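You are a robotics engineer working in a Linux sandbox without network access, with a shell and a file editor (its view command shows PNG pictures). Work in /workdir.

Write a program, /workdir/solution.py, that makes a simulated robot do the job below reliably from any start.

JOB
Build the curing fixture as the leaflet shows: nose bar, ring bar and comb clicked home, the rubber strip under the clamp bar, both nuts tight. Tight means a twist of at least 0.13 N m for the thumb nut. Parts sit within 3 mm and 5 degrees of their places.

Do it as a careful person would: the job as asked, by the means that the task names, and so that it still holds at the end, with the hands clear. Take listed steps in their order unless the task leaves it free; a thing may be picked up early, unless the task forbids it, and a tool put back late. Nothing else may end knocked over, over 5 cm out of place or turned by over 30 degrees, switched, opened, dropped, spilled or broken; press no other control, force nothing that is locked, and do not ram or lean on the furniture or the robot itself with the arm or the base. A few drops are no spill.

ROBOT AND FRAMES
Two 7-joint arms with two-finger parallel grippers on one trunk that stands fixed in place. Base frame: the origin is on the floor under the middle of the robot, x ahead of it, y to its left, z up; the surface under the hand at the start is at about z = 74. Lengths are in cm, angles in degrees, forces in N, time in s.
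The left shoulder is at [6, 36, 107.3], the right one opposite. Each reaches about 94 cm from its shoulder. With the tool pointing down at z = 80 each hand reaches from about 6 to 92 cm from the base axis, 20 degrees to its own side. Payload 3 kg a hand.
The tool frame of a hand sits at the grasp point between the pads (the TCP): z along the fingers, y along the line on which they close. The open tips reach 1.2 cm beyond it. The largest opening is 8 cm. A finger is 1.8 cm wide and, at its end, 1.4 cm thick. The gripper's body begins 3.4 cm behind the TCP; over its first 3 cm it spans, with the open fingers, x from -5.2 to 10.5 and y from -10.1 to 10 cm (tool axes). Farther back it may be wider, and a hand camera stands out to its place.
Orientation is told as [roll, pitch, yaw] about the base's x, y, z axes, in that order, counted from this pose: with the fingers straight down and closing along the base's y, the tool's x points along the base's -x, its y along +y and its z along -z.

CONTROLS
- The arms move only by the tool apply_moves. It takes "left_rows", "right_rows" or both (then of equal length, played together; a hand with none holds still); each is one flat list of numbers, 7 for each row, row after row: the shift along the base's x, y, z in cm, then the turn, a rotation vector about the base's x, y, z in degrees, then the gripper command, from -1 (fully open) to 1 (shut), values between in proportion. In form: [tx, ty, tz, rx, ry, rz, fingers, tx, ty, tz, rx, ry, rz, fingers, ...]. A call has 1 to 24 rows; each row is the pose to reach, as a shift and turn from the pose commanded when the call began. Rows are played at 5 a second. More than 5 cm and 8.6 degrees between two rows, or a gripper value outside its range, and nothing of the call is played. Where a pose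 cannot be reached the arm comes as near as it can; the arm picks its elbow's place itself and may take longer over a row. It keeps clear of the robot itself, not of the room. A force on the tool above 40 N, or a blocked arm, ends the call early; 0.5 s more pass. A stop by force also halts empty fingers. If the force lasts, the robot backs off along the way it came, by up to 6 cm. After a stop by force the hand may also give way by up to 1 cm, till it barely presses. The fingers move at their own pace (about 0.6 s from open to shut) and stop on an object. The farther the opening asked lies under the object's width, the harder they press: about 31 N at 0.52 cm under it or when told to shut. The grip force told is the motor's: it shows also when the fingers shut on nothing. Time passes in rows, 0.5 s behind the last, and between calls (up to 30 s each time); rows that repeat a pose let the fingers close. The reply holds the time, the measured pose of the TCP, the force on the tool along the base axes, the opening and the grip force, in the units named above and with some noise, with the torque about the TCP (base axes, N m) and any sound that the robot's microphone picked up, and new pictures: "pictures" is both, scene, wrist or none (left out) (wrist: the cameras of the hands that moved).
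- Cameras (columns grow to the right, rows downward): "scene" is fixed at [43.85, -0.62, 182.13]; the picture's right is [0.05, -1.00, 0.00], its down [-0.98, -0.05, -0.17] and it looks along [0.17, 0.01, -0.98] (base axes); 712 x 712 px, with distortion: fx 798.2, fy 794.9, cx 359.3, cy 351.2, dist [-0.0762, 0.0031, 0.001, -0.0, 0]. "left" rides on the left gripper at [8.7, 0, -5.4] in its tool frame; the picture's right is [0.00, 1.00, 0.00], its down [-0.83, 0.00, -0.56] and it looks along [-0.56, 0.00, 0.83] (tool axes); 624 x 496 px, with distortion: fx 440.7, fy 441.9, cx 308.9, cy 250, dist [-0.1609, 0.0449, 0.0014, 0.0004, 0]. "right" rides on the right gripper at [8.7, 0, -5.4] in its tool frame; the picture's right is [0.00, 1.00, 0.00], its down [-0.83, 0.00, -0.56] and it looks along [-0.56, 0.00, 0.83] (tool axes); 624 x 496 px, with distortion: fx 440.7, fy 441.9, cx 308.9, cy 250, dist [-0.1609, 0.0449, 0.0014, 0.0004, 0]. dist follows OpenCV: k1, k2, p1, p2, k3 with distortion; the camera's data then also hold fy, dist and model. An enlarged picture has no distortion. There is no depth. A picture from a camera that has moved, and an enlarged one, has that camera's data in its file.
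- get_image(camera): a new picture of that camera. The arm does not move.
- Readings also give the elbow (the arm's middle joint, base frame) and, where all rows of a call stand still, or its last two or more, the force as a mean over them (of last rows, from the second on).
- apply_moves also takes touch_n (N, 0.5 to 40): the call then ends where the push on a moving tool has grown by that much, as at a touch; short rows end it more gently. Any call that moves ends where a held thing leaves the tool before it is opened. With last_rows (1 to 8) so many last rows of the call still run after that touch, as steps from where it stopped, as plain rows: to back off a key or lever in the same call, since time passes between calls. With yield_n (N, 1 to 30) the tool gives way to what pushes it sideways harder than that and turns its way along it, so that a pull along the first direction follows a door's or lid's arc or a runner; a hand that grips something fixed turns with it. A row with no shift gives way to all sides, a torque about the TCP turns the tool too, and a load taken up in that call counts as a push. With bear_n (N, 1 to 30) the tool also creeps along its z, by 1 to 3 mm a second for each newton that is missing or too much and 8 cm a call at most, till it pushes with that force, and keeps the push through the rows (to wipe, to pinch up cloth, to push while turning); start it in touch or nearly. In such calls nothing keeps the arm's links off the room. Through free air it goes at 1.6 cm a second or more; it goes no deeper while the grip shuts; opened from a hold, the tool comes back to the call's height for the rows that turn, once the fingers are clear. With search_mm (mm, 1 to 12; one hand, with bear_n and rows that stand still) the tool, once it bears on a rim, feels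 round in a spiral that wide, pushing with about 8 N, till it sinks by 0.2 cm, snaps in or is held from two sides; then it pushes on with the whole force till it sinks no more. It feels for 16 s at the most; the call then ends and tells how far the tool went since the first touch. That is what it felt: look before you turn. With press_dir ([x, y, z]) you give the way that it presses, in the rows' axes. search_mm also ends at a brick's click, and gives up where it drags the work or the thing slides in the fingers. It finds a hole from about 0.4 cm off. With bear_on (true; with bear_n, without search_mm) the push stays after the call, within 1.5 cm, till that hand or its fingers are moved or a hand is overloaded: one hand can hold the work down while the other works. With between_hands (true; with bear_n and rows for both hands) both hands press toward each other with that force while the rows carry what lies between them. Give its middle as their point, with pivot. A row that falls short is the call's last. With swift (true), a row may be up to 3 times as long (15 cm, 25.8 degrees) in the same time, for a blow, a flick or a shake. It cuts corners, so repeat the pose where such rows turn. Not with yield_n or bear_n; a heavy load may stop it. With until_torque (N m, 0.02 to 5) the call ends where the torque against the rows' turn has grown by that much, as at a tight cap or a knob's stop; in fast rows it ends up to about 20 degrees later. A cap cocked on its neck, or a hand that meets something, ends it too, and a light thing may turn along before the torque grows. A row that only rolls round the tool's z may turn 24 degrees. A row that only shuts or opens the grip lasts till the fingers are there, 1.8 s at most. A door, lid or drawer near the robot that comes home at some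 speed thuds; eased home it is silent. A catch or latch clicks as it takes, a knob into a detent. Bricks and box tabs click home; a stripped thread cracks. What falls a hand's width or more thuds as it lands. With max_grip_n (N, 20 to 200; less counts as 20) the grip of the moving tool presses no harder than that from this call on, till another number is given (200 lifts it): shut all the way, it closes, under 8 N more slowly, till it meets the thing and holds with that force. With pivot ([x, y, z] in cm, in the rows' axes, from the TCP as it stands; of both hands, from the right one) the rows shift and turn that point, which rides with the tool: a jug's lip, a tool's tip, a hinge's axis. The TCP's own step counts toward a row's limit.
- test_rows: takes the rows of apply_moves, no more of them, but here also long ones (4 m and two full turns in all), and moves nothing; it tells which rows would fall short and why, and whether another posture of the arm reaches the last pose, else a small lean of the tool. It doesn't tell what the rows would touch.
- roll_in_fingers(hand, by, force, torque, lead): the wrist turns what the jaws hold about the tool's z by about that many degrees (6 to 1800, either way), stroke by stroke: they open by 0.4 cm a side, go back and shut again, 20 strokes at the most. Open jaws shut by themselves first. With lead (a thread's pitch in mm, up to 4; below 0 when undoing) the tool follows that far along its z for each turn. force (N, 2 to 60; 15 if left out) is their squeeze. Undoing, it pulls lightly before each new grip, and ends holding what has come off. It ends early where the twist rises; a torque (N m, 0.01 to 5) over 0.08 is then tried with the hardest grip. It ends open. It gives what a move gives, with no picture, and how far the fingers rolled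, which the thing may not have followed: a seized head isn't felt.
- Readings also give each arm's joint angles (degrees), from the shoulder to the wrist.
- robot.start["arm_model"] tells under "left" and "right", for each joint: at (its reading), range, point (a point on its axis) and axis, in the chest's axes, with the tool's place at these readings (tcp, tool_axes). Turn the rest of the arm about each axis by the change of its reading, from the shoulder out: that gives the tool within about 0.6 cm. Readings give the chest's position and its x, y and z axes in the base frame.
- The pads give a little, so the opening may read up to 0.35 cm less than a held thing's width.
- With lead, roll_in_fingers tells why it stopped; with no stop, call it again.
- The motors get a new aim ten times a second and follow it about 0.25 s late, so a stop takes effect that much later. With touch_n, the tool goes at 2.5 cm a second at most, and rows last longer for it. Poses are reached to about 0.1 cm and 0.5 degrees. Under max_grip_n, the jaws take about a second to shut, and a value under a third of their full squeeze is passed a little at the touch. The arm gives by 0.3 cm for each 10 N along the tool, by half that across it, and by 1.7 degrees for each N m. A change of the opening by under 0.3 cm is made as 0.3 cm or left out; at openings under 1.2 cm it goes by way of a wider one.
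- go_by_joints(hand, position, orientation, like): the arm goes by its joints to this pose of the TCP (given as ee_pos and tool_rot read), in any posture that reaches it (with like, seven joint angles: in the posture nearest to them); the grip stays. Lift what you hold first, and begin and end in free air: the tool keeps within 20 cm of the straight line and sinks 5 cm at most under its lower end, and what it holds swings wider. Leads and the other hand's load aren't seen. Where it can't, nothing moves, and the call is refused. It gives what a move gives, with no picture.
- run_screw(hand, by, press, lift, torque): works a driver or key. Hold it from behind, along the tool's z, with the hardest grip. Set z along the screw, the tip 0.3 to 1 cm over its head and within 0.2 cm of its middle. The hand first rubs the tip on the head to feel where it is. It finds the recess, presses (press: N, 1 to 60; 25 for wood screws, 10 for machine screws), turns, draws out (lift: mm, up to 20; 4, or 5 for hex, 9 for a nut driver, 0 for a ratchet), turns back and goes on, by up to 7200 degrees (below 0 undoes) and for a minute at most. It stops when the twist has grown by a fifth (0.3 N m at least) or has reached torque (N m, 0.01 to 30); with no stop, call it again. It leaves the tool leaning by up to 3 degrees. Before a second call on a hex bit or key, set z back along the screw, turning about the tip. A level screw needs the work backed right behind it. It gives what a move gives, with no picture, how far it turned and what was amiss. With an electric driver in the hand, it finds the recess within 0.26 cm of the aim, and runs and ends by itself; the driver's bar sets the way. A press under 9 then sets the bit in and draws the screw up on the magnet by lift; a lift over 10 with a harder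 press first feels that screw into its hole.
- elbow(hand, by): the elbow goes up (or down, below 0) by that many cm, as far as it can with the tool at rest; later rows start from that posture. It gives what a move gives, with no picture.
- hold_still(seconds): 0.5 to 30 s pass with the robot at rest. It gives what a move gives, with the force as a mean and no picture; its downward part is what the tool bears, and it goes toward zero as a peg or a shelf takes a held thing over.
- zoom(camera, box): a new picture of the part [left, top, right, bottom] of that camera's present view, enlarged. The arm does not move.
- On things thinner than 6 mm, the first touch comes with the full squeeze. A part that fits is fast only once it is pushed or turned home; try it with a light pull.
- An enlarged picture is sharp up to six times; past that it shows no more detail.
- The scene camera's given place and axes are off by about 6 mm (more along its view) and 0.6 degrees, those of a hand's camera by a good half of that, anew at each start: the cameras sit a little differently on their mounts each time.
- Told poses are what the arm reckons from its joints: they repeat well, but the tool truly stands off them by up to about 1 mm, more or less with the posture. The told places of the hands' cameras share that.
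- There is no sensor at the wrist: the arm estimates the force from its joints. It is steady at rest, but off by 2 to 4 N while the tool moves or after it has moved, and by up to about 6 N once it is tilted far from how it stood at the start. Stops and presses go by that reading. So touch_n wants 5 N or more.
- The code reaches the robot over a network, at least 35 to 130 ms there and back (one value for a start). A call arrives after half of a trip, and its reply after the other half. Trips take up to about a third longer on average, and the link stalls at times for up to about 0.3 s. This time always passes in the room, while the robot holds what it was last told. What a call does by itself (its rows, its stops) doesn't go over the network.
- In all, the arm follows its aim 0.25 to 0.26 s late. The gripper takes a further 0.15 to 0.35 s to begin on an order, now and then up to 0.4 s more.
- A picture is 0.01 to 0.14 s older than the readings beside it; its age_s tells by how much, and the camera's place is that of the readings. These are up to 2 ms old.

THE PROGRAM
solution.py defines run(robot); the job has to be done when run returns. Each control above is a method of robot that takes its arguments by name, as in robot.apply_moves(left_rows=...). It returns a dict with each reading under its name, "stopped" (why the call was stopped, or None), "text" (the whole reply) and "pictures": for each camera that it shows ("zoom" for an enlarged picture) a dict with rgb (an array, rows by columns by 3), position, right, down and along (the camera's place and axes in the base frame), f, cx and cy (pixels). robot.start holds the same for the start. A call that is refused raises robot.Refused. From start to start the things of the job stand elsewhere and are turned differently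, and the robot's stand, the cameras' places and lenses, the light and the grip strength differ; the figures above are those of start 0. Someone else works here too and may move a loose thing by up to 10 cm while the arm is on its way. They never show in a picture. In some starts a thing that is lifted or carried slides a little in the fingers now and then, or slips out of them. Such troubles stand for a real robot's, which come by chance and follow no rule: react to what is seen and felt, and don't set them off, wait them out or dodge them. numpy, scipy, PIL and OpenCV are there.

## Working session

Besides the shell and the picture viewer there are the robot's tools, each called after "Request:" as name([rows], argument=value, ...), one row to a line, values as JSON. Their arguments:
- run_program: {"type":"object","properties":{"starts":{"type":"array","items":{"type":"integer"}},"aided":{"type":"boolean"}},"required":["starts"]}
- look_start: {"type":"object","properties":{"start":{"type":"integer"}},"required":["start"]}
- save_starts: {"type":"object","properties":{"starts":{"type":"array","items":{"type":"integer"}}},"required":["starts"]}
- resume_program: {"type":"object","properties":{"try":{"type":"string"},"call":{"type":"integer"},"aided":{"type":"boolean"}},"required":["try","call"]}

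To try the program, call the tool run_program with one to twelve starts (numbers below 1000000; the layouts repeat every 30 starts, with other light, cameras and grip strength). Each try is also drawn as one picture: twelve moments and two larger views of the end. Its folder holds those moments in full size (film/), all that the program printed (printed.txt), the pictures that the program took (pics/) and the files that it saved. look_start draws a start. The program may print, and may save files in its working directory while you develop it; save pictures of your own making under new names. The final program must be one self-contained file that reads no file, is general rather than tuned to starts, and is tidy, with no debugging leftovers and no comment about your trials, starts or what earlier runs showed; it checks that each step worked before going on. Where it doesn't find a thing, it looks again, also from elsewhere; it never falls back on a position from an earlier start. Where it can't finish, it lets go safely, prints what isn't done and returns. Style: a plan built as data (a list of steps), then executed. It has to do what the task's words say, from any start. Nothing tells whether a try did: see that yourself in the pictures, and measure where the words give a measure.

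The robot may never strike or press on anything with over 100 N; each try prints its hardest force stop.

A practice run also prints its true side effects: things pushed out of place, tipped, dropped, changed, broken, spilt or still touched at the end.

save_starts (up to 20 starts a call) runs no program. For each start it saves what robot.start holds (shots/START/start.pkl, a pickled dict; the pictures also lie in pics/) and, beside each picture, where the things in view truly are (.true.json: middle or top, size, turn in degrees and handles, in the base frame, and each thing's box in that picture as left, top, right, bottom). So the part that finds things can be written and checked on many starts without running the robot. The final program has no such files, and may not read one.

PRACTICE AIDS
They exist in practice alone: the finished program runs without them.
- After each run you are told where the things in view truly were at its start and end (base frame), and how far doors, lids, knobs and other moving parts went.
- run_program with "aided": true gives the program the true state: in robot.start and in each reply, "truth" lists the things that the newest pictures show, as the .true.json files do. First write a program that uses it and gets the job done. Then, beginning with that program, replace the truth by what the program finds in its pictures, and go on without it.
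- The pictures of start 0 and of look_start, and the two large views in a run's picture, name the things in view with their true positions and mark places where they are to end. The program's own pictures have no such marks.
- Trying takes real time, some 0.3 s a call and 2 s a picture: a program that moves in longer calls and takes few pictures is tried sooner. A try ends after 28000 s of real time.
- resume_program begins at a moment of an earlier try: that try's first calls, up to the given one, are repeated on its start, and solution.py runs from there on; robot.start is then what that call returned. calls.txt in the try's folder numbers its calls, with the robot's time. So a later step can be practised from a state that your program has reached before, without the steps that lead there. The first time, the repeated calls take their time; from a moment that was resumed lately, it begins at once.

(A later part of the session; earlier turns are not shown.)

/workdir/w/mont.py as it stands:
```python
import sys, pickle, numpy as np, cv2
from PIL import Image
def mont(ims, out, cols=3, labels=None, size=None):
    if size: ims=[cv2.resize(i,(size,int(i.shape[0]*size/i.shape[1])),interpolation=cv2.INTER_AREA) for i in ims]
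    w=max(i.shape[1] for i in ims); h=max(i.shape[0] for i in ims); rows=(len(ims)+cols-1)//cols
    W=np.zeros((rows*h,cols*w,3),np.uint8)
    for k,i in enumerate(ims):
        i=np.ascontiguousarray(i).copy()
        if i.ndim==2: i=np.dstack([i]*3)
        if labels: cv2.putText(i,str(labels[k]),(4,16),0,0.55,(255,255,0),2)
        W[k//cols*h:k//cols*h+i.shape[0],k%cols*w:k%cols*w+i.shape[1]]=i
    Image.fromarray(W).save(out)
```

```bash
cd /workdir && wc -l src/*.py && cat src/h_job.py
```

```text
   104 src/a_geom.py
   264 src/b_shapes.py
   216 src/c_vision.py
   353 src/d_bench.py
   281 src/e_arms.py
   158 src/f_place.py
   444 src/g_handle.py
   285 src/h_job.py
  2105 total
# ---------------------------------------------------------------- the job

CLICK_FORCE = 33.0      # the most that a part is pressed with
TIGHT_TORQUE = 0.22     # well over what the job asks, and under what the fingers can pass on
HOLD_FORCE = 12.0       # with which the plate is held down
ATTEMPTS = 12


class Job(Handler):
    """The steps of the leaflet."""

    def over_seat(self, seat, foot, grip, hands=HANDS):
        """The hand, and the tool's pose on the plate, for a part at this height over its seat."""
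        plate = self.plate()
        if seat.kind is NUT:
            toward_middle = np.degrees(np.arctan2(seat.y, seat.x))
            yaws = [toward_middle + swing for swing in (0, -30, 30, -60, 60, -90, 90)]
        else:
            yaws = [0, 180]
        options = [(k / 4 * (seat.kind is NUT), hand, plate.pose @ seat.pose(foot) @ turn(z=yaw) @ grip)
                   for hand in hands for k, yaw in enumerate(yaws)]
        _, hand, tool = min(options, key=lambda option: option[0] + strain(*option[1:]))
        return hand, inverse(plate.pose) @ tool

    def mount(self, seat):
        """Lays a part at its seat, as often as it takes till it is seen to sit there."""
        bench = self.bench
        for _ in range(6):
            if seat in bench.mounted:
                return
            place = self.plate().pose @ seat.pose(seat.laid)
            near = [part for part in bench.of_kind(seat.kind) if apart(part.pose, place) < 4 and not part.fallen]
            if near and not self.holder() and self.sits(seat):
                bench.remove(near[0])
                bench.mounted.append(seat)
            else:
                self.lay(seat)
        if seat not in bench.mounted:
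            raise Trouble(f"the {seat.kind.name} does not sit at its place")

    def doubt(self, seat, why):
        """Counts a part as loose again: the next attempt looks at a nut anew, and lays any other part anew."""
        stuck = seat.kind is not NUT
        self.bench.mounted.remove(seat)
        self.bench.note(Thing(seat.kind, self.plate().pose @ seat.pose(seat.laid), sure=stuck, fallen=stuck))
        raise Trouble(f"the {seat.kind.name} {why}")

    def lay(self, seat):
        """Lays a part onto its pins or studs, or into its pocket."""
        arms = self.arms
        hand = self.fetch(seat.kind)
        load = arms.load[hand]
        _, tool = self.over_seat(seat, seat.laid, inverse(load.pose), [hand])
        part, mouth = tool @ load.pose, seat.mouth - seat.laid
        self.travel(hand, self.plate().pose @ shift(z=mouth + 0.9) @ tool)
        for _ in range(2):
            view = arms.look(hand)
            self.sight_load(hand, view)
            goal = self.sight_plate(hand, view) @ part @ inverse(load.pose)
            arms.settle(hand, shift(z=mouth + 0.25) @ goal)
        self.lower(hand, goal, mouth)
        arms.rise(hand, 0.025 * max(0, arms.push(hand)) + seat.drop)
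        self.bench.note(replace(arms.release(hand, 0.38), sure=False))
        arms.rise(hand, 3)

    def lower(self, hand, goal, mouth):
        """Lets the load sink to the goal under a light push, feeling for the way in if it sits on the rim."""
        arms, searched = self.arms, False
        for _ in range(6):
            before = arms.pose(hand)[2, 3] - goal[2, 3]
            arms.play(hand, [arms.aim[hand]] * int(5 + 4 * before), bear_n=10)
            left = arms.pose(hand)[2, 3] - goal[2, 3]
            if left > min(0.25, mouth / 2) and before - left < 0.1 and not searched:
                arms.play(hand, [arms.aim[hand]] * 3, bear_n=10, search_mm=3)
                left, searched = arms.pose(hand)[2, 3] - goal[2, 3], True
            if left < min(0.25, mouth / 2):
                return
        arms.load[hand].sure = False
        raise Trouble(f"the {arms.load[hand].kind.name} does not go in")

    def sight_seat(self, hand, seat):
        """Looks at a seat; gives the plate's pose and the height of its part's foot, or None if none sits there."""
        view, shape = self.arms.look(hand), seat.kind.shape
        plate = self.sight_plate(hand, view)
        expected = plate @ seat.pose((seat.foot + seat.laid) / 2)
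        if seat.kind is NUT:
            start = search_pose([view], shape, expected, grid(z=(0.4, 0.04)), 0.05)
            spread = [0.01, 0.01, 0.3, 0.1, 0.1, 0]
        else:
            start, spread = expected, [0.1, 0.1, 0.1, 0.5, 1, 1]
        seen = fit_pose([view], shape, start, spread, reaches=(0.12, 0.08, 0.05))
        miss, foot = offset(expected, seen), (inverse(plate) @ seen)[2, 3] - seat.kind.size[2] / 2
        square = np.abs(miss[:2]).max() < 0.25 and np.abs(miss[3:]).max() < 3
        in_place = square and seat.foot - 0.2 < foot < seat.laid + 0.2
        return plate, foot if in_place and support([view], shape, seen) > 0.65 else None

    def sits(self, seat):
        """Whether a part is seen to sit at its seat, from above or else from aside."""
        lower_hand = min(HANDS, key=lambda hand: apart(self.arms.aim[hand], self.plate().pose))
        for swing in (0, 40):
            hand, tool = self.over_seat(seat, seat.laid, shift(z=6) @ turn(z=swing) @ DOWN, [lower_hand])
            self.arms.asked[hand] = 8.0
            self.travel(hand, self.plate().pose @ tool)
            if self.sight_seat(hand, seat)[1] is not None:
                return True
        return False

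    def click(self, seat):
        """Presses this part home, and the earlier ones again where a catch was heard to let go."""
        self.mount(seat)
        due = CLICK_SEATS[:CLICK_SEATS.index(seat) + 1]
        for each in due[min(self.arms.latched, len(due) - 1):] + due:
            if self.arms.latched < len(due):
                self.press(each)
        if self.arms.latched < len(due):
            self.doubt(seat, "has not clicked")

    def press(self, seat):
        """Presses on a part with the shut fingers till it is heard to snap in."""
        arms = self.arms
        hand, tool = self.over_seat(seat, seat.foot, shift(z=seat.kind.size[2] / 2) @ leaning(0))
        self.travel(hand, self.plate().pose @ shift(z=4) @ tool)
        top = self.sight_plate(hand, arms.look(hand)) @ tool
        arms.asked[hand] = 0.0
        arms.bear_down(hand, top, CLICK_FORCE)
        arms.rise(hand, 4)

    def run_down(self, seat):
        """Spins a nut down its stud till it nearly bears on the clamp bar."""
        arms = self.arms
        self.mount(seat)
        for _ in range(6):
            hand, tool = self.over_seat(seat, seat.foot, grip_pose(Thing(NUT, np.eye(4))))
            arms.asked[hand] = 8.0
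            self.travel(hand, self.plate().pose @ shift(z=4) @ tool)
            plate, foot = self.sight_seat(hand, seat)
            if foot is None:
                self.doubt(seat, "is not on its stud")
            if foot < seat.foot + 0.04:
                return
            tool = plate @ shift(z=foot - seat.foot) @ tool
            arms.asked[hand] = NUT.size[1] + 0.9
            arms.move(hand, shift(z=2) @ tool, step=0.7)
            arms.descend(hand, tool)
            arms.settle(hand, tool)
            turns = min((foot - seat.foot) / THREAD_PITCH, 5)
            reply = arms.spin(hand, by=360 * turns, force=15, torque=0.1, lead=10 * THREAD_PITCH)
            if foot - reply["fingers rolled"] / 360 * THREAD_PITCH < seat.foot + (0.1 if reply["stopped"] else 0.02):
                return
        raise Trouble("the thumb nut does not run down")

    def stance(self, seat):
        """The hand to twist a nut with, its pose on the plate, and that of the other hand on the nose bar."""
        plate, nut, options = self.plate().pose, seat.pose(seat.foot), []
        for x, lean in itertools.product((-3, 0, 3), (30, 22)):
            rest = shift(x, NOSE_SEAT.y, NOSE_SEAT.foot + NOSE_BAR.size[2])
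            yaw = np.degrees(np.arctan2(*(rest - nut)[1::-1, 3]))
            hand = "left" if (plate @ (nut - rest))[1, 3] > 0 else "right"
            grip, press = nut @ grip_pose(Thing(NUT, np.eye(4)), yaw), rest @ turn(z=yaw + 180) @ leaning(lean)
            cost = (30 - lean) / 4 - (plate @ rest)[0, 3] / 3 + self.effort(other(hand), plate @ press)
            options.append((cost, hand, grip, press))
        return min(options, key=lambda option: option[0])[1:]

    def tighten(self, seat):
        """One hand holds the plate down by the nose bar while the other twists the nut."""
        arms, plate = self.arms, self.plate()
        hand, grip, press = self.stance(seat)
        helper = other(hand)
        self.failed.append(plate.pose @ press)
        arms.asked[hand], arms.asked[helper] = 8.0, 0.0
        self.travel(hand, plate.pose @ shift(z=4) @ grip)
        self.travel(helper, plate.pose @ shift(z=4) @ press, alone=False)
        try:
            arms.bear_down(helper, self.sight_plate(hand, arms.look(hand)) @ press, 0.6 * HOLD_FORCE)
            arms.play(helper, [arms.aim[helper]] * 5, bear_n=HOLD_FORCE, bear_on=True, press_dir=[0, 0, -1])
            pose = self.sight_plate(hand, arms.look(hand))
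            arms.asked[hand] = NUT.size[1] + 0.9
            arms.move(hand, pose @ shift(z=2) @ grip, step=0.7)
            arms.descend(hand, pose @ grip)
            self.twist(hand, pose @ grip @ turn(z=-20))
            self.failed.pop()
        finally:
            arms.set_fingers(hand, NUT.size[1] + 0.9)
            arms.rise(hand, 5)
            arms.rise(helper, 5)
            self.park(helper)

    def twist(self, hand, start):
        """Stroke by stroke, till the nut has twice been felt to withstand the full twist at rest."""
        arms, slack, withstood = self.arms, [], 0
        stroke = [start @ turn(z=angle) for angle in range(2, 42, 2)]
        for _ in range(24):
            arms.settle(hand, start)
            slack.append(arms.torque(hand))
            if arms.push(other(hand)) < HOLD_FORCE / 2:
                raise Trouble("the plate is not held down")
            arms.grip(hand, NUT.size[1])
            if arms.play(hand, stroke, until_torque=TIGHT_TORQUE)["stopped"]:
                for _ in range(4):
                    arms.play(hand, [arms.aim[hand] @ turn(z=1.5)] * 3)
                    if arms.torque(hand) - np.mean(slack) > TIGHT_TORQUE:
                        withstood += 1
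                        break
            if withstood == 2:
                return
            arms.set_fingers(hand, NUT.size[1] + 0.9)
        raise Trouble("the thumb nut does not get tight")

    def clear_hands(self):
        for hand in HANDS:
            self.park(hand)

    def recover(self):
        """Lets go of what is not meant to be held, lifts the hands and doubts the plate's place."""
        arms = self.arms
        while arms.dropped:
            lost = arms.dropped.pop()
            self.bench.note(replace(lost, pose=level(lost.pose, lost.resting_height), sure=False))
        for hand in HANDS:
            if not arms.load[hand] and arms.asked[hand] < arms.opening(hand) - 0.3:
                arms.set_fingers(hand, arms.opening(hand) + 0.6)
            arms.aim[hand] = arms.pose(hand)
            if arms.aim[hand][2, 3] < BENCH + 10:
                arms.rise(hand, 5)
        for hand in sorted(HANDS, key=lambda hand: arms.aim[hand][2, 2], reverse=True):
            self.park(hand)
        if self.bench.plate:
            self.bench.plate.sure = False

    def carry_out(self, action, arguments):
        """Tries a step till it has worked, and else gives its last trouble; a fit to nothing raises ValueError."""
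        trouble = None
        for _ in range(ATTEMPTS):
            try:
                if trouble:
                    self.recover()
                action(self, *arguments)
                return None
            except (Trouble, self.arms.robot.Refused, ValueError) as error:
                trouble = error
                print(f"  {trouble}")
        return trouble

    def leave_safely(self):
        self.recover()
        while hand := self.holder():
            self.put_down(hand, self.free_spot(hand, self.site[:2, 3]))
        self.clear_hands()


PLAN = [
    ("find the plate and the parts", Job.survey),
    ("stand the plate where both hands reach it", Job.place_plate),
    ("check the left camera against the plate", Job.calibrate, "left"),
    ("check the right camera against the plate", Job.calibrate, "right"),
    ("lay the nose bar on its pins", Job.mount, NOSE_SEAT),
    ("click the nose bar home", Job.click, NOSE_SEAT),
    ("lay the ring bar on its pins", Job.mount, RING_SEAT),
    ("click the ring bar home", Job.click, RING_SEAT),
    ("stand the comb in its pocket", Job.mount, COMB_SEAT),
    ("click the comb home", Job.click, COMB_SEAT),
    ("lay the rubber strip over the studs", Job.mount, STRIP_SEAT),
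    ("lay the clamp bar on the strip", Job.mount, CLAMP_SEAT),
    ("set the first nut on its stud", Job.mount, NUT_SEATS[0]),
    ("run the first nut down", Job.run_down, NUT_SEATS[0]),
    ("set the second nut on its stud", Job.mount, NUT_SEATS[1]),
    ("run the second nut down", Job.run_down, NUT_SEATS[1]),
    ("tighten the first nut", Job.tighten, NUT_SEATS[0]),
    ("tighten the second nut", Job.tighten, NUT_SEATS[1]),
    ("try the first nut again", Job.tighten, NUT_SEATS[0]),
    ("make sure that all catches still hold", Job.click, COMB_SEAT),
    ("take the hands clear", Job.clear_hands),
]


def run(robot):
    job = Job(robot)
    for number, (name, action, *arguments) in enumerate(PLAN):
        print(name)
        trouble = job.carry_out(action, arguments)
        if trouble:
            job.carry_out(Job.leave_safely, ())
            print(f"Stopped: {trouble}. Not done: " + "; ".join(step[0] for step in PLAN[number:]))
            return
    print("The fixture is built.")
```

```bash
cd /workdir && cat src/d_bench.py
```

```text
# ---------------------------------------------------------------- the bench, as a map

CELL = 0.2
MAP_CORNER = np.array([22.0, -66.0])
MAP_SIZE = (420, 660)
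GROUND = np.dstack([MAP_CORNER + CELL * np.moveaxis(np.indices(MAP_SIZE), 0, -1), np.full(MAP_SIZE, BENCH + 0.4)])
LEAFLET_SLOPE, LEAFLET_HEIGHT = 2.75, 28.0  # it is a tent that leans away from the robot
CLUTTER_HEIGHT = 6.5                        # taken for all other things that are no part of the job
HANDICAPS = {(COMB, 180): 0.15, (NUT, 180): 0.05,           # their few edges fit much else
             (NUT, 0): 0.15, (NUT, TIPPED): 0.15, (NUT, 90): 0.15}


def cells(points):
    """Row and column of the map under each point."""
    index = np.rint((np.asarray(points)[..., :2] - MAP_CORNER) / CELL).astype(int)
    return tuple(np.moveaxis(np.clip(index, 0, np.subtract(MAP_SIZE, 1)), -1, 0))


def distance_to(mask):
    return CELL * cv2.distanceTransform((~mask).astype(np.uint8), cv2.DIST_L2, cv2.DIST_MASK_PRECISE)


def grown(mask, radius):
    return distance_to(mask) <= radius + CELL / 4


def thicker_than(mask, width):
    return grown(~grown(~mask, width / 2), width / 2)


def widened(heights, margin):
    size = 2 * round(margin / CELL) + 1
    return cv2.dilate(heights.astype(np.float32), cv2.getStructuringElement(cv2.MORPH_ELLIPSE, (size, size)))


def footprint(pose, half):
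    mask = np.zeros(MAP_SIZE, np.uint8)
    outline = cv2.convexHull(np.int32(np.c_[cells(corners(pose, half))[::-1]]))
    return cv2.fillConvexPoly(mask, outline, 1).astype(bool)


def solids_of(things):
    return [(pose, half) for thing in things for _, pose, half in thing.pieces()]


def stacked(heights, things, margin=0.45):
    """The heights with these things on them, each with a margin round it."""
    heights = heights.copy()
    for pose, half in solids_of(things):
        mask = footprint(pose, half + [margin, margin, 0])
        heights[mask] = np.maximum(heights[mask], corners(pose, half)[:, 2].max())
    return heights


def patches(mask):
    labels, count = ndimage.label(mask)
    return (labels == k for k in range(1, count + 1))


def shows_stripes(view, size, pose):
    """Whether the brightness ripples along the middle of a bar's upper face."""
    along = np.arange(-2.0, 2.0, 0.02)
    points = carry(pose, np.c_[along, 0 * along, 0 * along + size[2] / 2])
    brightness = sample(view.smooth(1), view.project(points))[:, 0]
    return np.median(np.abs(brightness - ndimage.uniform_filter1d(brightness, 25))) > 0.02


def fit_plate(view, plate, span):
    """The plate's pose in a view whose camera may be a centimetre off its told place."""
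    shape, pose = plate.shape, plate.pose
    pose = search_pose([view], shape, pose, grid(x=(span, 0.3), y=(span, 0.3), z=(1.2, 0.6), yaw=(6, 3)), 0.3)
    pose = search_pose([view], shape, pose, grid(x=(0.6, 0.12), y=(0.6, 0.12), z=(0.75, 0.25), yaw=(2, 1)), 0.12)
    return fit_pose([view], shape, pose, [1, 1, 1, 0.5, 0.5, 3])


def fit_resting(view, thing, span, blockers=()):
    """Where a thing that rests on the bench lies, within `span` of its pose, and how well the view bears that out."""
    shape, swing = thing.shape, 0 if thing.round else 8 if thing.on_edge else 2
    rocking = 3 if thing.roll == TIPPED else 0.2

    def starts():
        nudges = grid(x=(span, 0.15), y=(span, 0.15), yaw=(3 * swing, swing or 1))
        rough = search_pose([view], shape, thing.pose, nudges, 0.12, blockers)
        yield rough
        if thing.kind is PLATE:
            yield fit_plate(view, thing, span)
        elif thing.kind is not NUT:     # teeth and stripes let a fit catch beside the true place
            yield from (rough @ shift(along) for along in (0.25, -0.25, 0.5, -0.5))

    score, pose = -1.0, None
    for start in starts():
        fit = fit_pose([view], shape, start, [1, 1, 0.3, rocking, 0.2, 1.5 * swing], blockers)
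        score, pose = max((score, pose), (support([view], shape, fit, blockers), fit), key=lambda pair: pair[0])
        if score > (0.75 if thing.kind is PLATE else 0.92):
            break
    score -= HANDICAPS.get((thing.kind, thing.roll), 0)
    if thing.kind is COMB and shows_stripes(view, thing.size, pose) != (thing.roll == 0):
        score -= 0.3
    sight = (pose - view.pose)[:3, 3]
    rested = shift(*sight * (thing.resting_height - pose[2, 3]) / sight[2]) @ pose
    return level(rested, thing.resting_height), score


def refit(views, thing):
    """Corrects the pose of a thing on the bench from those of the views that show it."""
    if thing.kind is PLATE:
        thing.pose = fit_pose(views, thing.shape, thing.pose, [0.2, 0.2, 0, 0, 0, 1], reaches=(0.25, 0.15, 0.08))
    elif not thing.fallen:
        pose, score = max((fit_resting(view, thing, 0.9) for view in views), key=lambda fit: fit[1])
        if score > 0.7:
            thing.pose = pose


def fit_mount(views, seen, plate):
    """The plate's pose and the camera's correction that make all views agree; `seen` is the plate in each."""
    shape = plate.shape

    def placed(x):
        return plate.pose @ shift(x[0], x[1]) @ turn(z=x[2])

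    def disagreement(x):
        return np.concatenate([offset(placed(x), view.told @ nudge(x[3:]) @ pose) * [1, 1, 0.5, 0.1, 0.1, 0.3]
                               for view, pose in zip(views, seen)] + [0.03 * x[3:]])

    def match(x, reach):
        for view in views:
            view.pose = view.told @ nudge(x[3:])
        return [m for view in views if (m := match_edges(view, shape, placed(x), reach))]

    def misses(x, matches):
        return np.concatenate([m.misses(placed(x), m.view.told @ nudge(x[3:])) for m in matches])

    rough = least_squares(disagreement, np.zeros(9))
    if np.abs(rough.fun).max() > 0.4:
        raise Trouble("the views of the plate do not agree")
    x = adjust(match, misses, [5, 5, 5, 0.6, 0.6, 0.6, 0.4, 0.4, 0.4], rough.x, (0.15, 0.08, 0.05))
    return placed(x), nudge(x[3:])


def guesses(view, points, tint, kinds, mounted):
    """The things whose size and tint, counted from grey, would make this patch of the map."""
    middle, sides, angle = cv2.minAreaRect(points.astype(np.float32))
    angle += 90 * (sides[1] > sides[0])
    eye = view.pose[:3, 3]
    for thing in (thing for kind in kinds for thing in postures(kind, turn(z=angle))):
        scale = (eye[2] - thing.resting_height) / (eye[2] - GROUND[0, 0, 2])
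        excess = np.sort(sides) * scale - np.sort(thing.size[:2])
        own = np.subtract(thing.kind.colour, GREY)[:2]
        strength = np.clip(tint @ own / max(own @ own, 1e-6), 0.1, 1.6)
        off_colour = 0 if thing.kind is PLATE else np.linalg.norm(tint - strength * own)
        if excess.min() > -0.8 and excess.max() < 1.0 + 0.6 * thing.size[2] and off_colour < 0.22:
            pose = shift(*eye[:2] + (middle - eye[:2]) * scale) @ thing.pose
            yield replace(thing, pose=pose, score=-off_colour / 2, mounted=mounted if thing.kind is PLATE else [])


def identify(view, candidates):
    """The candidate that an enlarged view bears out best, if any is."""
    for thing in candidates:
        thing.pose, score = fit_resting(view, thing, 1.2 if thing.kind is PLATE else 0.75)
        thing.score += score
    return max((thing for thing in candidates if thing.score > 0.5), key=lambda thing: thing.score, default=None)


def colour_votes(view, kind, known, points, ground):
    """For each point, from -1 to 1: whether the view shows the kind's colour there; 0 behind known things.

    `ground` is points of the bare bench, whose colour the others are counted from.
    """
    colours, pixels = view.colours(), view.project(ground)
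    colours -= np.median(sample(colours, pixels[view.inside(pixels)]), 0)
    distances = {colour: np.linalg.norm((colours - colour) * (1, 1, 0.2), axis=2)
                 for colour in {(0, 0, 0), *(each.colour for each in KINDS)}}
    own = distances.pop(kind.colour)
    votes = np.clip((np.min(list(distances.values()), 0) - own) / 0.06, -1, 1).astype(np.float32)
    depths = view.depths(solids_of(known) + [(pose, half + 0.4) for pose, half in view.fingers])
    alike = view.depths([(pose, half + 0.1) for thing in known
                         for colour, pose, half in thing.pieces() if colour == kind.colour])
    votes[(votes > 0) & (alike < depths)] = 0
    local = carry(inverse(view.pose), points)
    pixels = view.pixels(local)
    return sample(votes, pixels) * (view.inside(pixels) & (local[..., 2] < sample(depths, pixels) + 0.1))


def fit_votes(kind, votes, corner, heights):
    """The pose in which a part, lying on what is under it, best fills the cubes that were voted for, and how well."""
    half = np.divide(kind.size, 2) - 0.05
    points = box_points(-half, half, 0.4 if kind is NUT else 0.6)
    if kind is NUT:
        points[:, :2] *= half[0] / np.maximum(np.linalg.norm(points[:, :2], axis=1, keepdims=True), half[0])

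    def scores(poses):
        axes = Rotation.from_euler("xyz", poses[:, 3:], degrees=True).as_matrix()
        placed = points @ axes.transpose(0, 2, 1) + poses[:, None, :3]
        index = np.clip(np.rint((placed - corner) / CELL).astype(int), 0, np.subtract(votes.shape, 1))
        hover = np.min(placed[..., 2] - heights[cells(placed)], 1)
        return votes[tuple(np.moveaxis(index, -1, 0))].mean(1) - 0.25 * np.maximum(0, hover - 0.1)

    random, count = np.random.default_rng(0), 15000
    seeds = np.argsort(ndimage.uniform_filter(votes, 4), axis=None)[-3000:]
    middles = corner + CELL * np.c_[np.unravel_index(random.choice(seeds, count), votes.shape)]
    tilt = 0 if kind is NUT else 1
    angles = random.uniform(-90, 90, count), random.normal(0, 15 * tilt, count), random.uniform(0, 180, count)
    poses = np.column_stack([middles, *angles])
    for spread in np.geomspace(1, 0.08, 14):
        best = poses[np.argsort(scores(poses))[-60:]]
        steps = random.normal(0, spread * np.array([0.5, 0.5, 0.3, 25, 5 * tilt, 6 if tilt else 25]), (3000, 6))
        poses = np.vstack([best, np.repeat(best, 50, 0) + steps])
    x, y, z, roll, pitch, yaw = best[-1]
    return shift(x, y, z) @ turn(z=yaw) @ turn(y=pitch) @ turn(x=roll), scores(best[-1:])[0]


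def fit_fallen(views, kind, rough, blockers):
    """The pose near a rough one, rolled any way, whose edges the views bear out best, and how well they do."""
    if kind is NUT:
        turns = [turn(z=yaw) @ turn(x=tilt)
                 for tilt in range(0, 181, 30) for yaw in range(0, 360, 30 if tilt % 180 else 360)]
        nudges, spread = grid(x=(0.9, 0.3), y=(0.9, 0.3), z=(0.9, 0.3)), [0.3, 0.3, 0.3, 12, 12, 12]
    else:
        turns = [turn(x=roll) for roll in np.arange(0, 360 if kind is COMB else 180, 22.5)]
        nudges, spread = grid(x=(0.4, 0.2), y=(0.6, 0.15), z=(0.6, 0.15)), [0.3, 0.3, 0.3, 12, 3, 3]
    starts = [search_pose(views, kind.shape, rough @ each, nudges, 0.15, blockers) for each in turns]
    fits = [fit_pose(views, kind.shape, start, spread, blockers) for start in starts]
    return max(((fit, support(views, kind.shape, fit, blockers)) for fit in fits), key=lambda pair: pair[1])


class Bench:
    """Where the top was seen bare, and which things of the job lie on it."""

    def __init__(self):
        self.seen = np.zeros(MAP_SIZE, bool)
        self.bare = np.zeros(MAP_SIZE, bool)
        self.own_tint = {}      # of the top, by camera
        self.plate = None
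        self.mounted = []       # the seats that have their parts
        self.parts = []         # the loose ones

    def study(self, view, camera, enlarge):
        """Takes in a wide view; enlarge(points) gives a closer picture of what is not known yet."""
        pixels = view.project(GROUND)
        seen = view.inside(pixels, 3)
        seen[seen] = ~hidden(view.pose[:3, 3], GROUND[seen], [(pose, half + 0.8) for pose, half in view.fingers])
        tint = sample(view.colours(), pixels)[..., :2]
        if camera not in self.own_tint:
            self.own_tint[camera] = np.median(tint[seen & (np.abs(GROUND[..., 0] - 54) < 18)], 0)
        tint -= self.own_tint[camera]
        covered = ndimage.binary_fill_holes(seen & (np.linalg.norm(tint, axis=2) > 0.09))
        self.seen |= seen
        self.bare |= seen & ~covered
        gone = seen & ~grown(covered, 0.8)
        self.parts = [part for part in self.parts if not gone[cells(part.pose[:3, 3])]]

        large = thicker_than(covered, 4.4)
        small = thicker_than(covered & ~grown(large, 0.2), 0.6)
        rim = grown(~seen, 0.4)
        for mask, kinds in ((large, KINDS[:1]), (small, KINDS[1:])):
            for patch in patches(mask):
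                if patch.sum() < 30 or (patch & rim).any() or (mask is small and self.plate_hides(view, GROUND[patch])):
                    continue
                colour = np.median(tint[patch], 0) - GREY[:2]
                candidates = list(guesses(view, GROUND[patch][:, :2], colour, kinds, self.mounted))
                if candidates and not any(map(self.knows, candidates)):
                    thing = identify(enlarge(corners(candidates[0].pose, candidates[0].size / 2 + 2)), candidates)
                    if thing:
                        self.note(thing)

    def plate_hides(self, view, points):
        """Whether what the view shows at these points is a piece of the plate or of what is built onto it."""
        solids = solids_of(plate for plate in self.of_kind(PLATE) if plate.sure)
        return hidden(view.pose[:3, 3], points, [(pose, half + 0.3) for pose, half in solids]).mean() > 0.5

    def trace(self, views, kind, x, y):
        """Takes in enlarged views from several sides, to find a part that lies on or against other things."""
        corner = np.array([x - 13, y - 13, BENCH - 2 * CELL])
        cubes = corner + CELL * np.moveaxis(np.indices((131, 131, 45)), 0, -1)
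        known = [thing for thing in self.things() if thing.sure]
        for thing in known:
            refit(views, thing)
        ground = cubes[:, :, 2][self.bare[cells(cubes[:, :, 2])]]
        foreign = thicker_than(~self.bare, 4.0)
        votes = np.zeros(cubes.shape[:3])
        for view in views:
            eye, vote = view.pose[:3, 3], colour_votes(view, kind, known, cubes, ground)
            behind = eye + (cubes - eye) * (eye[2] - BENCH) / (eye[2] - cubes[..., 2:])
            votes += np.where(grown(foreign, 1.0)[cells(behind)], np.minimum(vote, 0), vote) / len(views)
        votes[foreign[cells(cubes[:, :, 2])]] = -1
        votes[[0, -1]] = votes[:, [0, -1]] = votes[..., [0, 1, -1]] = -1
        rough, share = fit_votes(kind, votes, corner, stacked(np.full(MAP_SIZE, BENCH), known, 0))
        exact, score = fit_fallen(views, kind, rough, solids_of(known))
        if share > 0.05 and score > 0.65:
            self.note(fallen(kind, exact, score))
        elif share > 0.2:
            self.note(fallen(kind, rough, share))

    def knows(self, thing):
        return any(known.kind is thing.kind and known.sure and apart(known.pose, thing.pose) < 1.2
                   and (thing.kind is NUT or abs(wrap(heading(known.pose) - heading(thing.pose), 180)) < 8)
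                   for known in self.things())

    def note(self, thing):
        if thing.kind is PLATE:
            self.plate = thing
        else:
            self.parts = [part for part in self.parts if apart(part.pose, thing.pose) > 1.5] + [thing]
            for surplus in sorted(self.of_kind(thing.kind), key=lambda part: part.sure)[:-thing.kind.count]:
                self.parts.remove(surplus)
        if thing.sure and not thing.fallen:
            self.bare |= footprint(thing.pose, thing.size / 2 + (2.5 if thing.kind is PLATE else 1.2))

    def remove(self, thing):
        if thing is self.plate:
            self.plate = None
        else:
            self.parts.remove(thing)

    def things(self):
        return self.parts + ([self.plate] if self.plate else [])

    def others(self, thing):
        return [each for each in self.things() if each is not thing]

    def of_kind(self, kind):
        return [thing for thing in self.things() if thing.kind is kind]

    def fallen_parts(self):
        return [part for part in self.parts if part.fallen and part.sure]

    def right_end(self):
        """The least y at which the top was seen bare; a wall may stand there."""
        return GROUND[0, self.bare.sum(0) > 60, 1].min()

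    def surroundings(self):
        """How high all that is no part of the job stands over each cell, with a margin round it."""
        past_edge = np.maximum.accumulate(self.bare, axis=0) | (GROUND[..., 0] > 48)
        other = thicker_than(self.seen & ~self.bare, 1.0) & past_edge & (GROUND[..., 0] > 40)
        large = thicker_than(other, 7.5) & (GROUND[..., 0] > 68)
        large = ndimage.binary_propagation(large, mask=other & grown(large, 6.0))
        depth = CELL * np.cumsum(np.maximum.accumulate(large, axis=0), axis=0)
        height = np.where(depth > 0, np.minimum(LEAFLET_SLOPE * depth, LEAFLET_HEIGHT), CLUTTER_HEIGHT * other)
        return BENCH + widened(height, 1.4)

    def heights(self):
        return stacked(self.surroundings(), self.things())

    def unsafe(self):
        """The cells that are not known to be bench top."""
        return thicker_than(~self.bare, 1.0)

    def room(self, things):
        """How far each cell lies from these things and all else but bare bench, and how far from what is tall."""
        heights = stacked(self.surroundings(), things)
        return distance_to(self.unsafe() | (heights > BENCH + 0.1)), distance_to(heights > BENCH + CLUTTER_HEIGHT + 0.5)
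```

```bash
cd /workdir && ls; ls -d */053* 2>/dev/null | head -20; cat w/build.sh; cat w/dev.py; cat w/lib.py
```

```text
__pycache__
old
pics
runs
shots
solution.py
src
src_v1_backup
src_v2_backup
src_v3_backup
src_v5_backup
start0
w
runs/053_start260
runs/053_start261
runs/053_start262
runs/053_start263
runs/053_start264
runs/053_start265
runs/053_start266
runs/053_start267
runs/053_start268
runs/053_start269
runs/053_start286
runs/053_start287
#!/bin/bash
# usage: build.sh [extra files]
cd /workdir; cat src/*.py "$@" > solution.py; python3 -m py_compile solution.py && wc -l solution.py

# ---- development only
import pickle, time as _time, traceback
np.set_printoptions(precision=2, suppress=True, linewidth=190)
def six(p): return np.r_[p[:3,3],rotation_vector(p)]
def xyh(p): return f"({p[0,3]:.2f},{p[1,3]:.2f},{p[2,3]:.2f} h{heading(p):.1f})"
def overlay(v,items,scale=1.0,within=0.045):
    im=cv2.resize(v.rgb,None,fx=scale,fy=scale,interpolation=cv2.INTER_CUBIC)
    for s,pose,bl in items:
        m=match_edges(v,s,pose,within,bl)
        if m:
            u=v.project(carry(pose,m.points)); ok=m.found&(np.abs(m.misses(pose))<np.maximum(within,1/m.scale))
            for a,o in zip(u,ok): cv2.circle(im,tuple(int(round(((k+.5)*scale-.5)*16)) for k in a),14,(0,255,255) if o else (255,0,0),-1,cv2.LINE_AA,4)
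    return im
_odd={}; _n=[0]; _J=[None]; _calls=[0]
def save(tag,v,items):
    _n[0]+=1; cv2.imwrite(f'o{_n[0]:03d}_{tag}.jpg',overlay(v,items)[...,::-1]); return f'o{_n[0]:03d}'
_log=open('log.txt','w'); _print=print
def log(*a): _print(f"  [{_J[0].arms.reading['time']:.0f}s #{_calls[0]}]",*a,file=_log,flush=True)
def print(*a):
    _print(*a,file=_log,flush=True)
    if str(a[0]).startswith((' ','Stopped','The fix')): _print(f"[{_J[0].arms.reading['time']:.0f}s #{_calls[0]}]",*a)
def wrapm(cls,name,after=None,before=None):
    f=getattr(cls,name)
    def g(self,*a,**k):
        c=before(self,*a,**k) if before else None
        r=None
        try:
            r=f(self,*a,**k); return r
        finally:
            if after: after(self,r,c,*a,**k)
    g.__name__=name; setattr(cls,name,g)
def _init(self,r,c,robot): _J[0]=self
wrapm(Workplace,'__init__',_init)
def _call(self,r,c,control,**k):
    _calls[0]+=1
    if r and 'leant' in r['text']: print(' LEANT',[l for l in r['text'].split('\n') if 'leant' in l])
    if r and 'left_elbow' in r:
        for h in HANDS:
            q=r[h+'_joint angles']
            if (abs(r[h+'_elbow'][1])>42 or max(abs(q[0]),abs(q[2]))>75 or abs(q[4])>140) and _odd.get(h)!=round(q[0]/5): _odd[h]=round(q[0]/5); log('POSTURE',h,q,r[h+'_elbow'],r[h+'_ee_pos'])
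    if control=='go_by_joints': log('UNWOUND',k['hand'],r and r[k['hand']+'_joint angles'])
    if r and 'until_torque' not in k and (r.get('stopped') or r.get('heard') or 'bear_n' in k or control=='roll_in_fingers'):
        h=k.get('hand') or ('left' if 'left_rows' in k else 'right')
        log(control,h,{a:b for a,b in k.items() if not a.endswith('rows')},'pos',r.get(h+'_ee_pos'),'F',r.get(h+'_force'),'w',r.get(h+'_width'),r.get('fingers rolled') or '',r.get('heard') or '',(r.get('stopped') or '')[:90])
wrapm(Arms,'call',_call)
_sc=[None]; _stripe=shows_stripes; _ff=fit_freely
def fit_freely(view,load,pose):
    r=_ff(view,load,pose); _sc[0]=round(float(_stripe(view,load.size,r)),3); return r
def _sight(self,r,c,view,thing,span,blockers=()):
    log('sight',thing.kind.name,thing.roll,f'{thing.score:.2f}',xyh(thing.pose),'moved',offset(c,thing.pose)[[0,1,5]],save(thing.kind.name.split()[0],view,[(thing.shape,thing.pose,blockers)]))
wrapm(Workplace,'sight',_sight,lambda s,view,thing,*a:thing.pose.copy())
def _note(self,r,c,thing): log('note',thing.kind.name,thing.roll,f'{thing.score:.2f}',xyh(thing.pose),thing.sure)
wrapm(Bench,'note',_note)
def _take(self,r,c,hand,thing,grip):
    l=self.arms.load[hand]
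    if l: log('take',hand,l.kind.name,'w',self.arms.opening(hand),'pose',six(DOWN@l.pose),'seen-pose',l.in_view and offset(*l.in_view),l.sure,_sups[-3:],'roll',l.roll,'stripes',_sc[0])
wrapm(Handler,'take',_take)
def _sl(self,r,c,hand,view):
    l=self.arms.load[hand]; p=self.arms.pose(hand)@l.pose
    log('load',l.kind.name,l.sure,_sups[-2:],'corr',offset(c,l.pose),save('load',view,[(l.shape,p,())]))
wrapm(Handler,'sight_load',_sl,lambda s,hand,view:s.arms.load[hand].pose.copy())
wrapm(Workplace,'calibrate',lambda s,r,c,hand:log('mount',hand,six(s.arms.mount[hand]),xyh(s.bench.plate.pose)))
wrapm(Handler,'approach',None,lambda s,thing,hand,tool,op:log('approach',thing.kind.name,'FALLEN'*thing.fallen,hand,six(inverse(thing.pose)@tool@DOWN),'open',round(op,2),round(swivel(hand,tool)),round(stretch(hand,tool),1)))
wrapm(Handler,'choose_push',lambda s,r,c,thing:print(' push',thing.kind.name,r and (r.thing.kind.name,r.way[:2],r.hand,xyh(r.thing.pose),xyh(r.end))))
wrapm(Workplace,'look_over',None,lambda s,x,y:log('look_over',round(x),round(y)))
_fv=fit_votes; _last=[None,None]; _ffn=fit_fallen
def fit_votes(*a):
    _last[0]=_fv(*a); return _last[0]
def fit_fallen(*a):
    _last[1]=_ffn(*a); return _last[1]
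def _tr(self,r,c,views,kind,x,y):
    (rough,share),(exact,score)=_last; ims=[]; t=fallen(kind,exact,score)
    for v in views:
        im=overlay(v,[(kind.shape,exact,())]); u=v.project(corners(rough,np.divide(kind.size,2)))
        for i,j in itertools.combinations(range(8),2):
            if i^j in(1,2,4): cv2.line(im,tuple(np.int32(u[i])),tuple(np.int32(u[j])),(255,255,0),1,cv2.LINE_AA)
        m=np.int32(np.clip(u.mean(0),200,v.size-200)); ims.append(cv2.resize(im[max(0,m[1]-200):m[1]+200,max(0,m[0]-200):m[0]+200],(400,400)))
    _n[0]+=1; cv2.imwrite(f't{_n[0]:03d}.jpg',np.hstack(ims)[...,::-1])
    pickle.dump(dict(views=[dict(v.__dict__,_smooth={}) for v in views],kind=kind.name,x=x,y=y,bench=c),open(f't{_n[0]:03d}.pkl','wb'))
    print(' trace',kind.name,f'{share:.2f} {score:.2f}',t.roll,xyh(inverse(self.plate.pose)@t.pose),'tilt',t.pose[2,:2],f't{_n[0]:03d}')
SEATS=[*CLICK_SEATS,STRIP_SEAT,CLAMP_SEAT,*NUT_SEATS]
def _pack(b): return dict(seen=np.packbits(b.seen),bare=np.packbits(b.bare),own=b.own_tint,things=[(t.kind.name,t.pose,t.roll,t.sure) for t in b.things()],mounted=[SEATS.index(s) for s in b.mounted])
wrapm(Bench,'trace',_tr,lambda s,*a:_pack(s))
wrapm(Handler,'choose_site',lambda s,r,c:r and log('site',xyh(r[0]),[p.kind.name for p in r[1]]))
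wrapm(Handler,'put_down',None,lambda s,hand,tool:log('put_down',hand,s.arms.load[hand].kind.name,xyh(tool)))
wrapm(Job,'lower',lambda s,r,c,hand,goal,mouth:log('lowered to',offset(goal,s.arms.pose(hand))),lambda s,hand,goal,mouth:log('lower',hand,xyh(goal),'mouth',round(mouth,2)))
wrapm(Arms,'play',lambda s,r,c,hand,poses,**k:'until_torque' in k and log('stroke',round(difference(poses[0],s.pose(hand))[1]+2,1),bool(r and r['stopped']),s.opening(hand)))
wrapm(Arms,'torque',lambda s,r,c,hand:log('torque',r,'held' if s.asked[hand]==0 else '',s.push(other(hand))))
wrapm(Arms,'bear_down',lambda s,r,c,hand,top,force:log('bear_down',hand,force,s.push(hand),offset(top,s.pose(hand))[:3],s.reading[hand+'_joint angles'],round(wrist_bend(hand,top))))
_sup=support; _sups=[]
def support(*a,**k):
    r=_sup(*a,**k); _sups.append(round(float(r),2)); return r
wrapm(Job,'sight_seat',lambda s,r,c,hand,seat:log('seat',seat.kind.name,'foot',r and r[1] and round(r[1],3),_sups[-1:]))
def _dump(self,r,c,action,arguments):
    a=self.arms
    pickle.dump(dict(_pack(self.bench),mount=a.mount,asked=a.asked,latched=a.latched,calls=_calls[0],aim=a.aim,site=self.site,pics={h:dict(a.robot.start['pictures'][h],rgb=np.zeros((496,624,1),bool)) for h in HANDS}),open(f'state{_calls[0]:04d}.pkl','wb'))
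    log('step ended',r or '')
wrapm(Job,'carry_out',_dump)
PLAN=[(n,getattr(Job,a.__name__),*r) for n,a,*r in PLAN]
import sys,pickle,json,glob,os,time; sys.path.insert(0,'/workdir/w')
_src=''.join(open(f).read() for f in sorted(glob.glob('/workdir/src/*.py')))
exec(compile(_src,'src','exec'))
np.set_printoptions(precision=2,suppress=True,linewidth=170)
from mont import mont
KN={'fixture plate':PLATE,'rubber strip':STRIP,'clamp bar':CLAMP_BAR,'slotted nose bar':NOSE_BAR,'brass ring bar':RING_BAR,'cord comb':COMB,'thumb nut':NUT}
def layout(n):
    T=[]
    for f in sorted(glob.glob(f'/workdir/shots/{n}/pics/*.true.json')):
        for t in json.load(open(f))['things']:
            if not any(u['name']==t['name'] and u['centre']==t['centre'] for u in T): T.append(t)
    return T
def load_pic(f):
    d=json.load(open(f[:-4]+'.json')); d['rgb']=cv2.imread(f)[...,::-1].copy(); return d

def load_bench(f):
    d=pickle.load(open(f,'rb')) if isinstance(f,str) else f; b=Bench(); n=MAP_SIZE[0]*MAP_SIZE[1]
    b.seen=np.unpackbits(d['seen'])[:n].reshape(MAP_SIZE).astype(bool); b.bare=np.unpackbits(d['bare'])[:n].reshape(MAP_SIZE).astype(bool); b.own_tint=d['own']
    K={k.name:k for k in KINDS}
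    b.mounted+=[[*CLICK_SEATS,STRIP_SEAT,CLAMP_SEAT,*NUT_SEATS][k] for k in d.get('mounted',[])]
    for name,pose,roll,sure in d['things']:
        t=Thing(K[name],pose,roll,sure=sure,mounted=b.mounted if name=='plate' else [])
        if name=='plate': b.plate=t
        else: b.parts.append(t)
    return b,d
def draw_bench(b,marks=()):
    h=b.heights()-BENCH; im=np.zeros(MAP_SIZE+(3,),np.uint8); im[b.seen]=(90,90,90); im[b.bare]=(60,130,60)
    im[h>.1]=(im[h>.1]*.5+np.c_[np.clip(h[h>.1]*20+60,0,127),np.clip(h[h>.1]*4,0,127),h[h>.1]*0]).astype(np.uint8)
    for p in marks: im[footprint(p,PLATE.size/np.float64(2))&~footprint(p,np.array(PLATE.size)/2-.4)]=255
    return im[::-1,::-1].copy()
def overlay(v,items,scale=1.0,within=0.045):
    im=cv2.resize(v.rgb,None,fx=scale,fy=scale,interpolation=cv2.INTER_CUBIC)
    for s,pose,bl in items:
        m=match_edges(v,s,pose,within,bl)
        if m:
            u=v.project(carry(pose,m.points)); ok=m.found&(np.abs(m.misses(pose))<np.maximum(within,1.4/m.scale))
            for a,o in zip(u,ok): cv2.circle(im,tuple(int(round(((k+.5)*scale-.5)*16)) for k in a),20,(0,255,255) if o else (255,0,0),-1,cv2.LINE_AA,4)
    return im
def pic_of(run,call):
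    d=f'/workdir/runs/{run}/'; takers=[l for l in open(d+'calls.txt') if 'get_image' in l or 'zoom' in l]
    fs=[f for f in sorted(glob.glob(d+'pics/*.png')) if not f.split('/')[-1].startswith('000')]
    return fs[max(i for i,l in enumerate(takers) if int(l.split()[0])<=call)]
```

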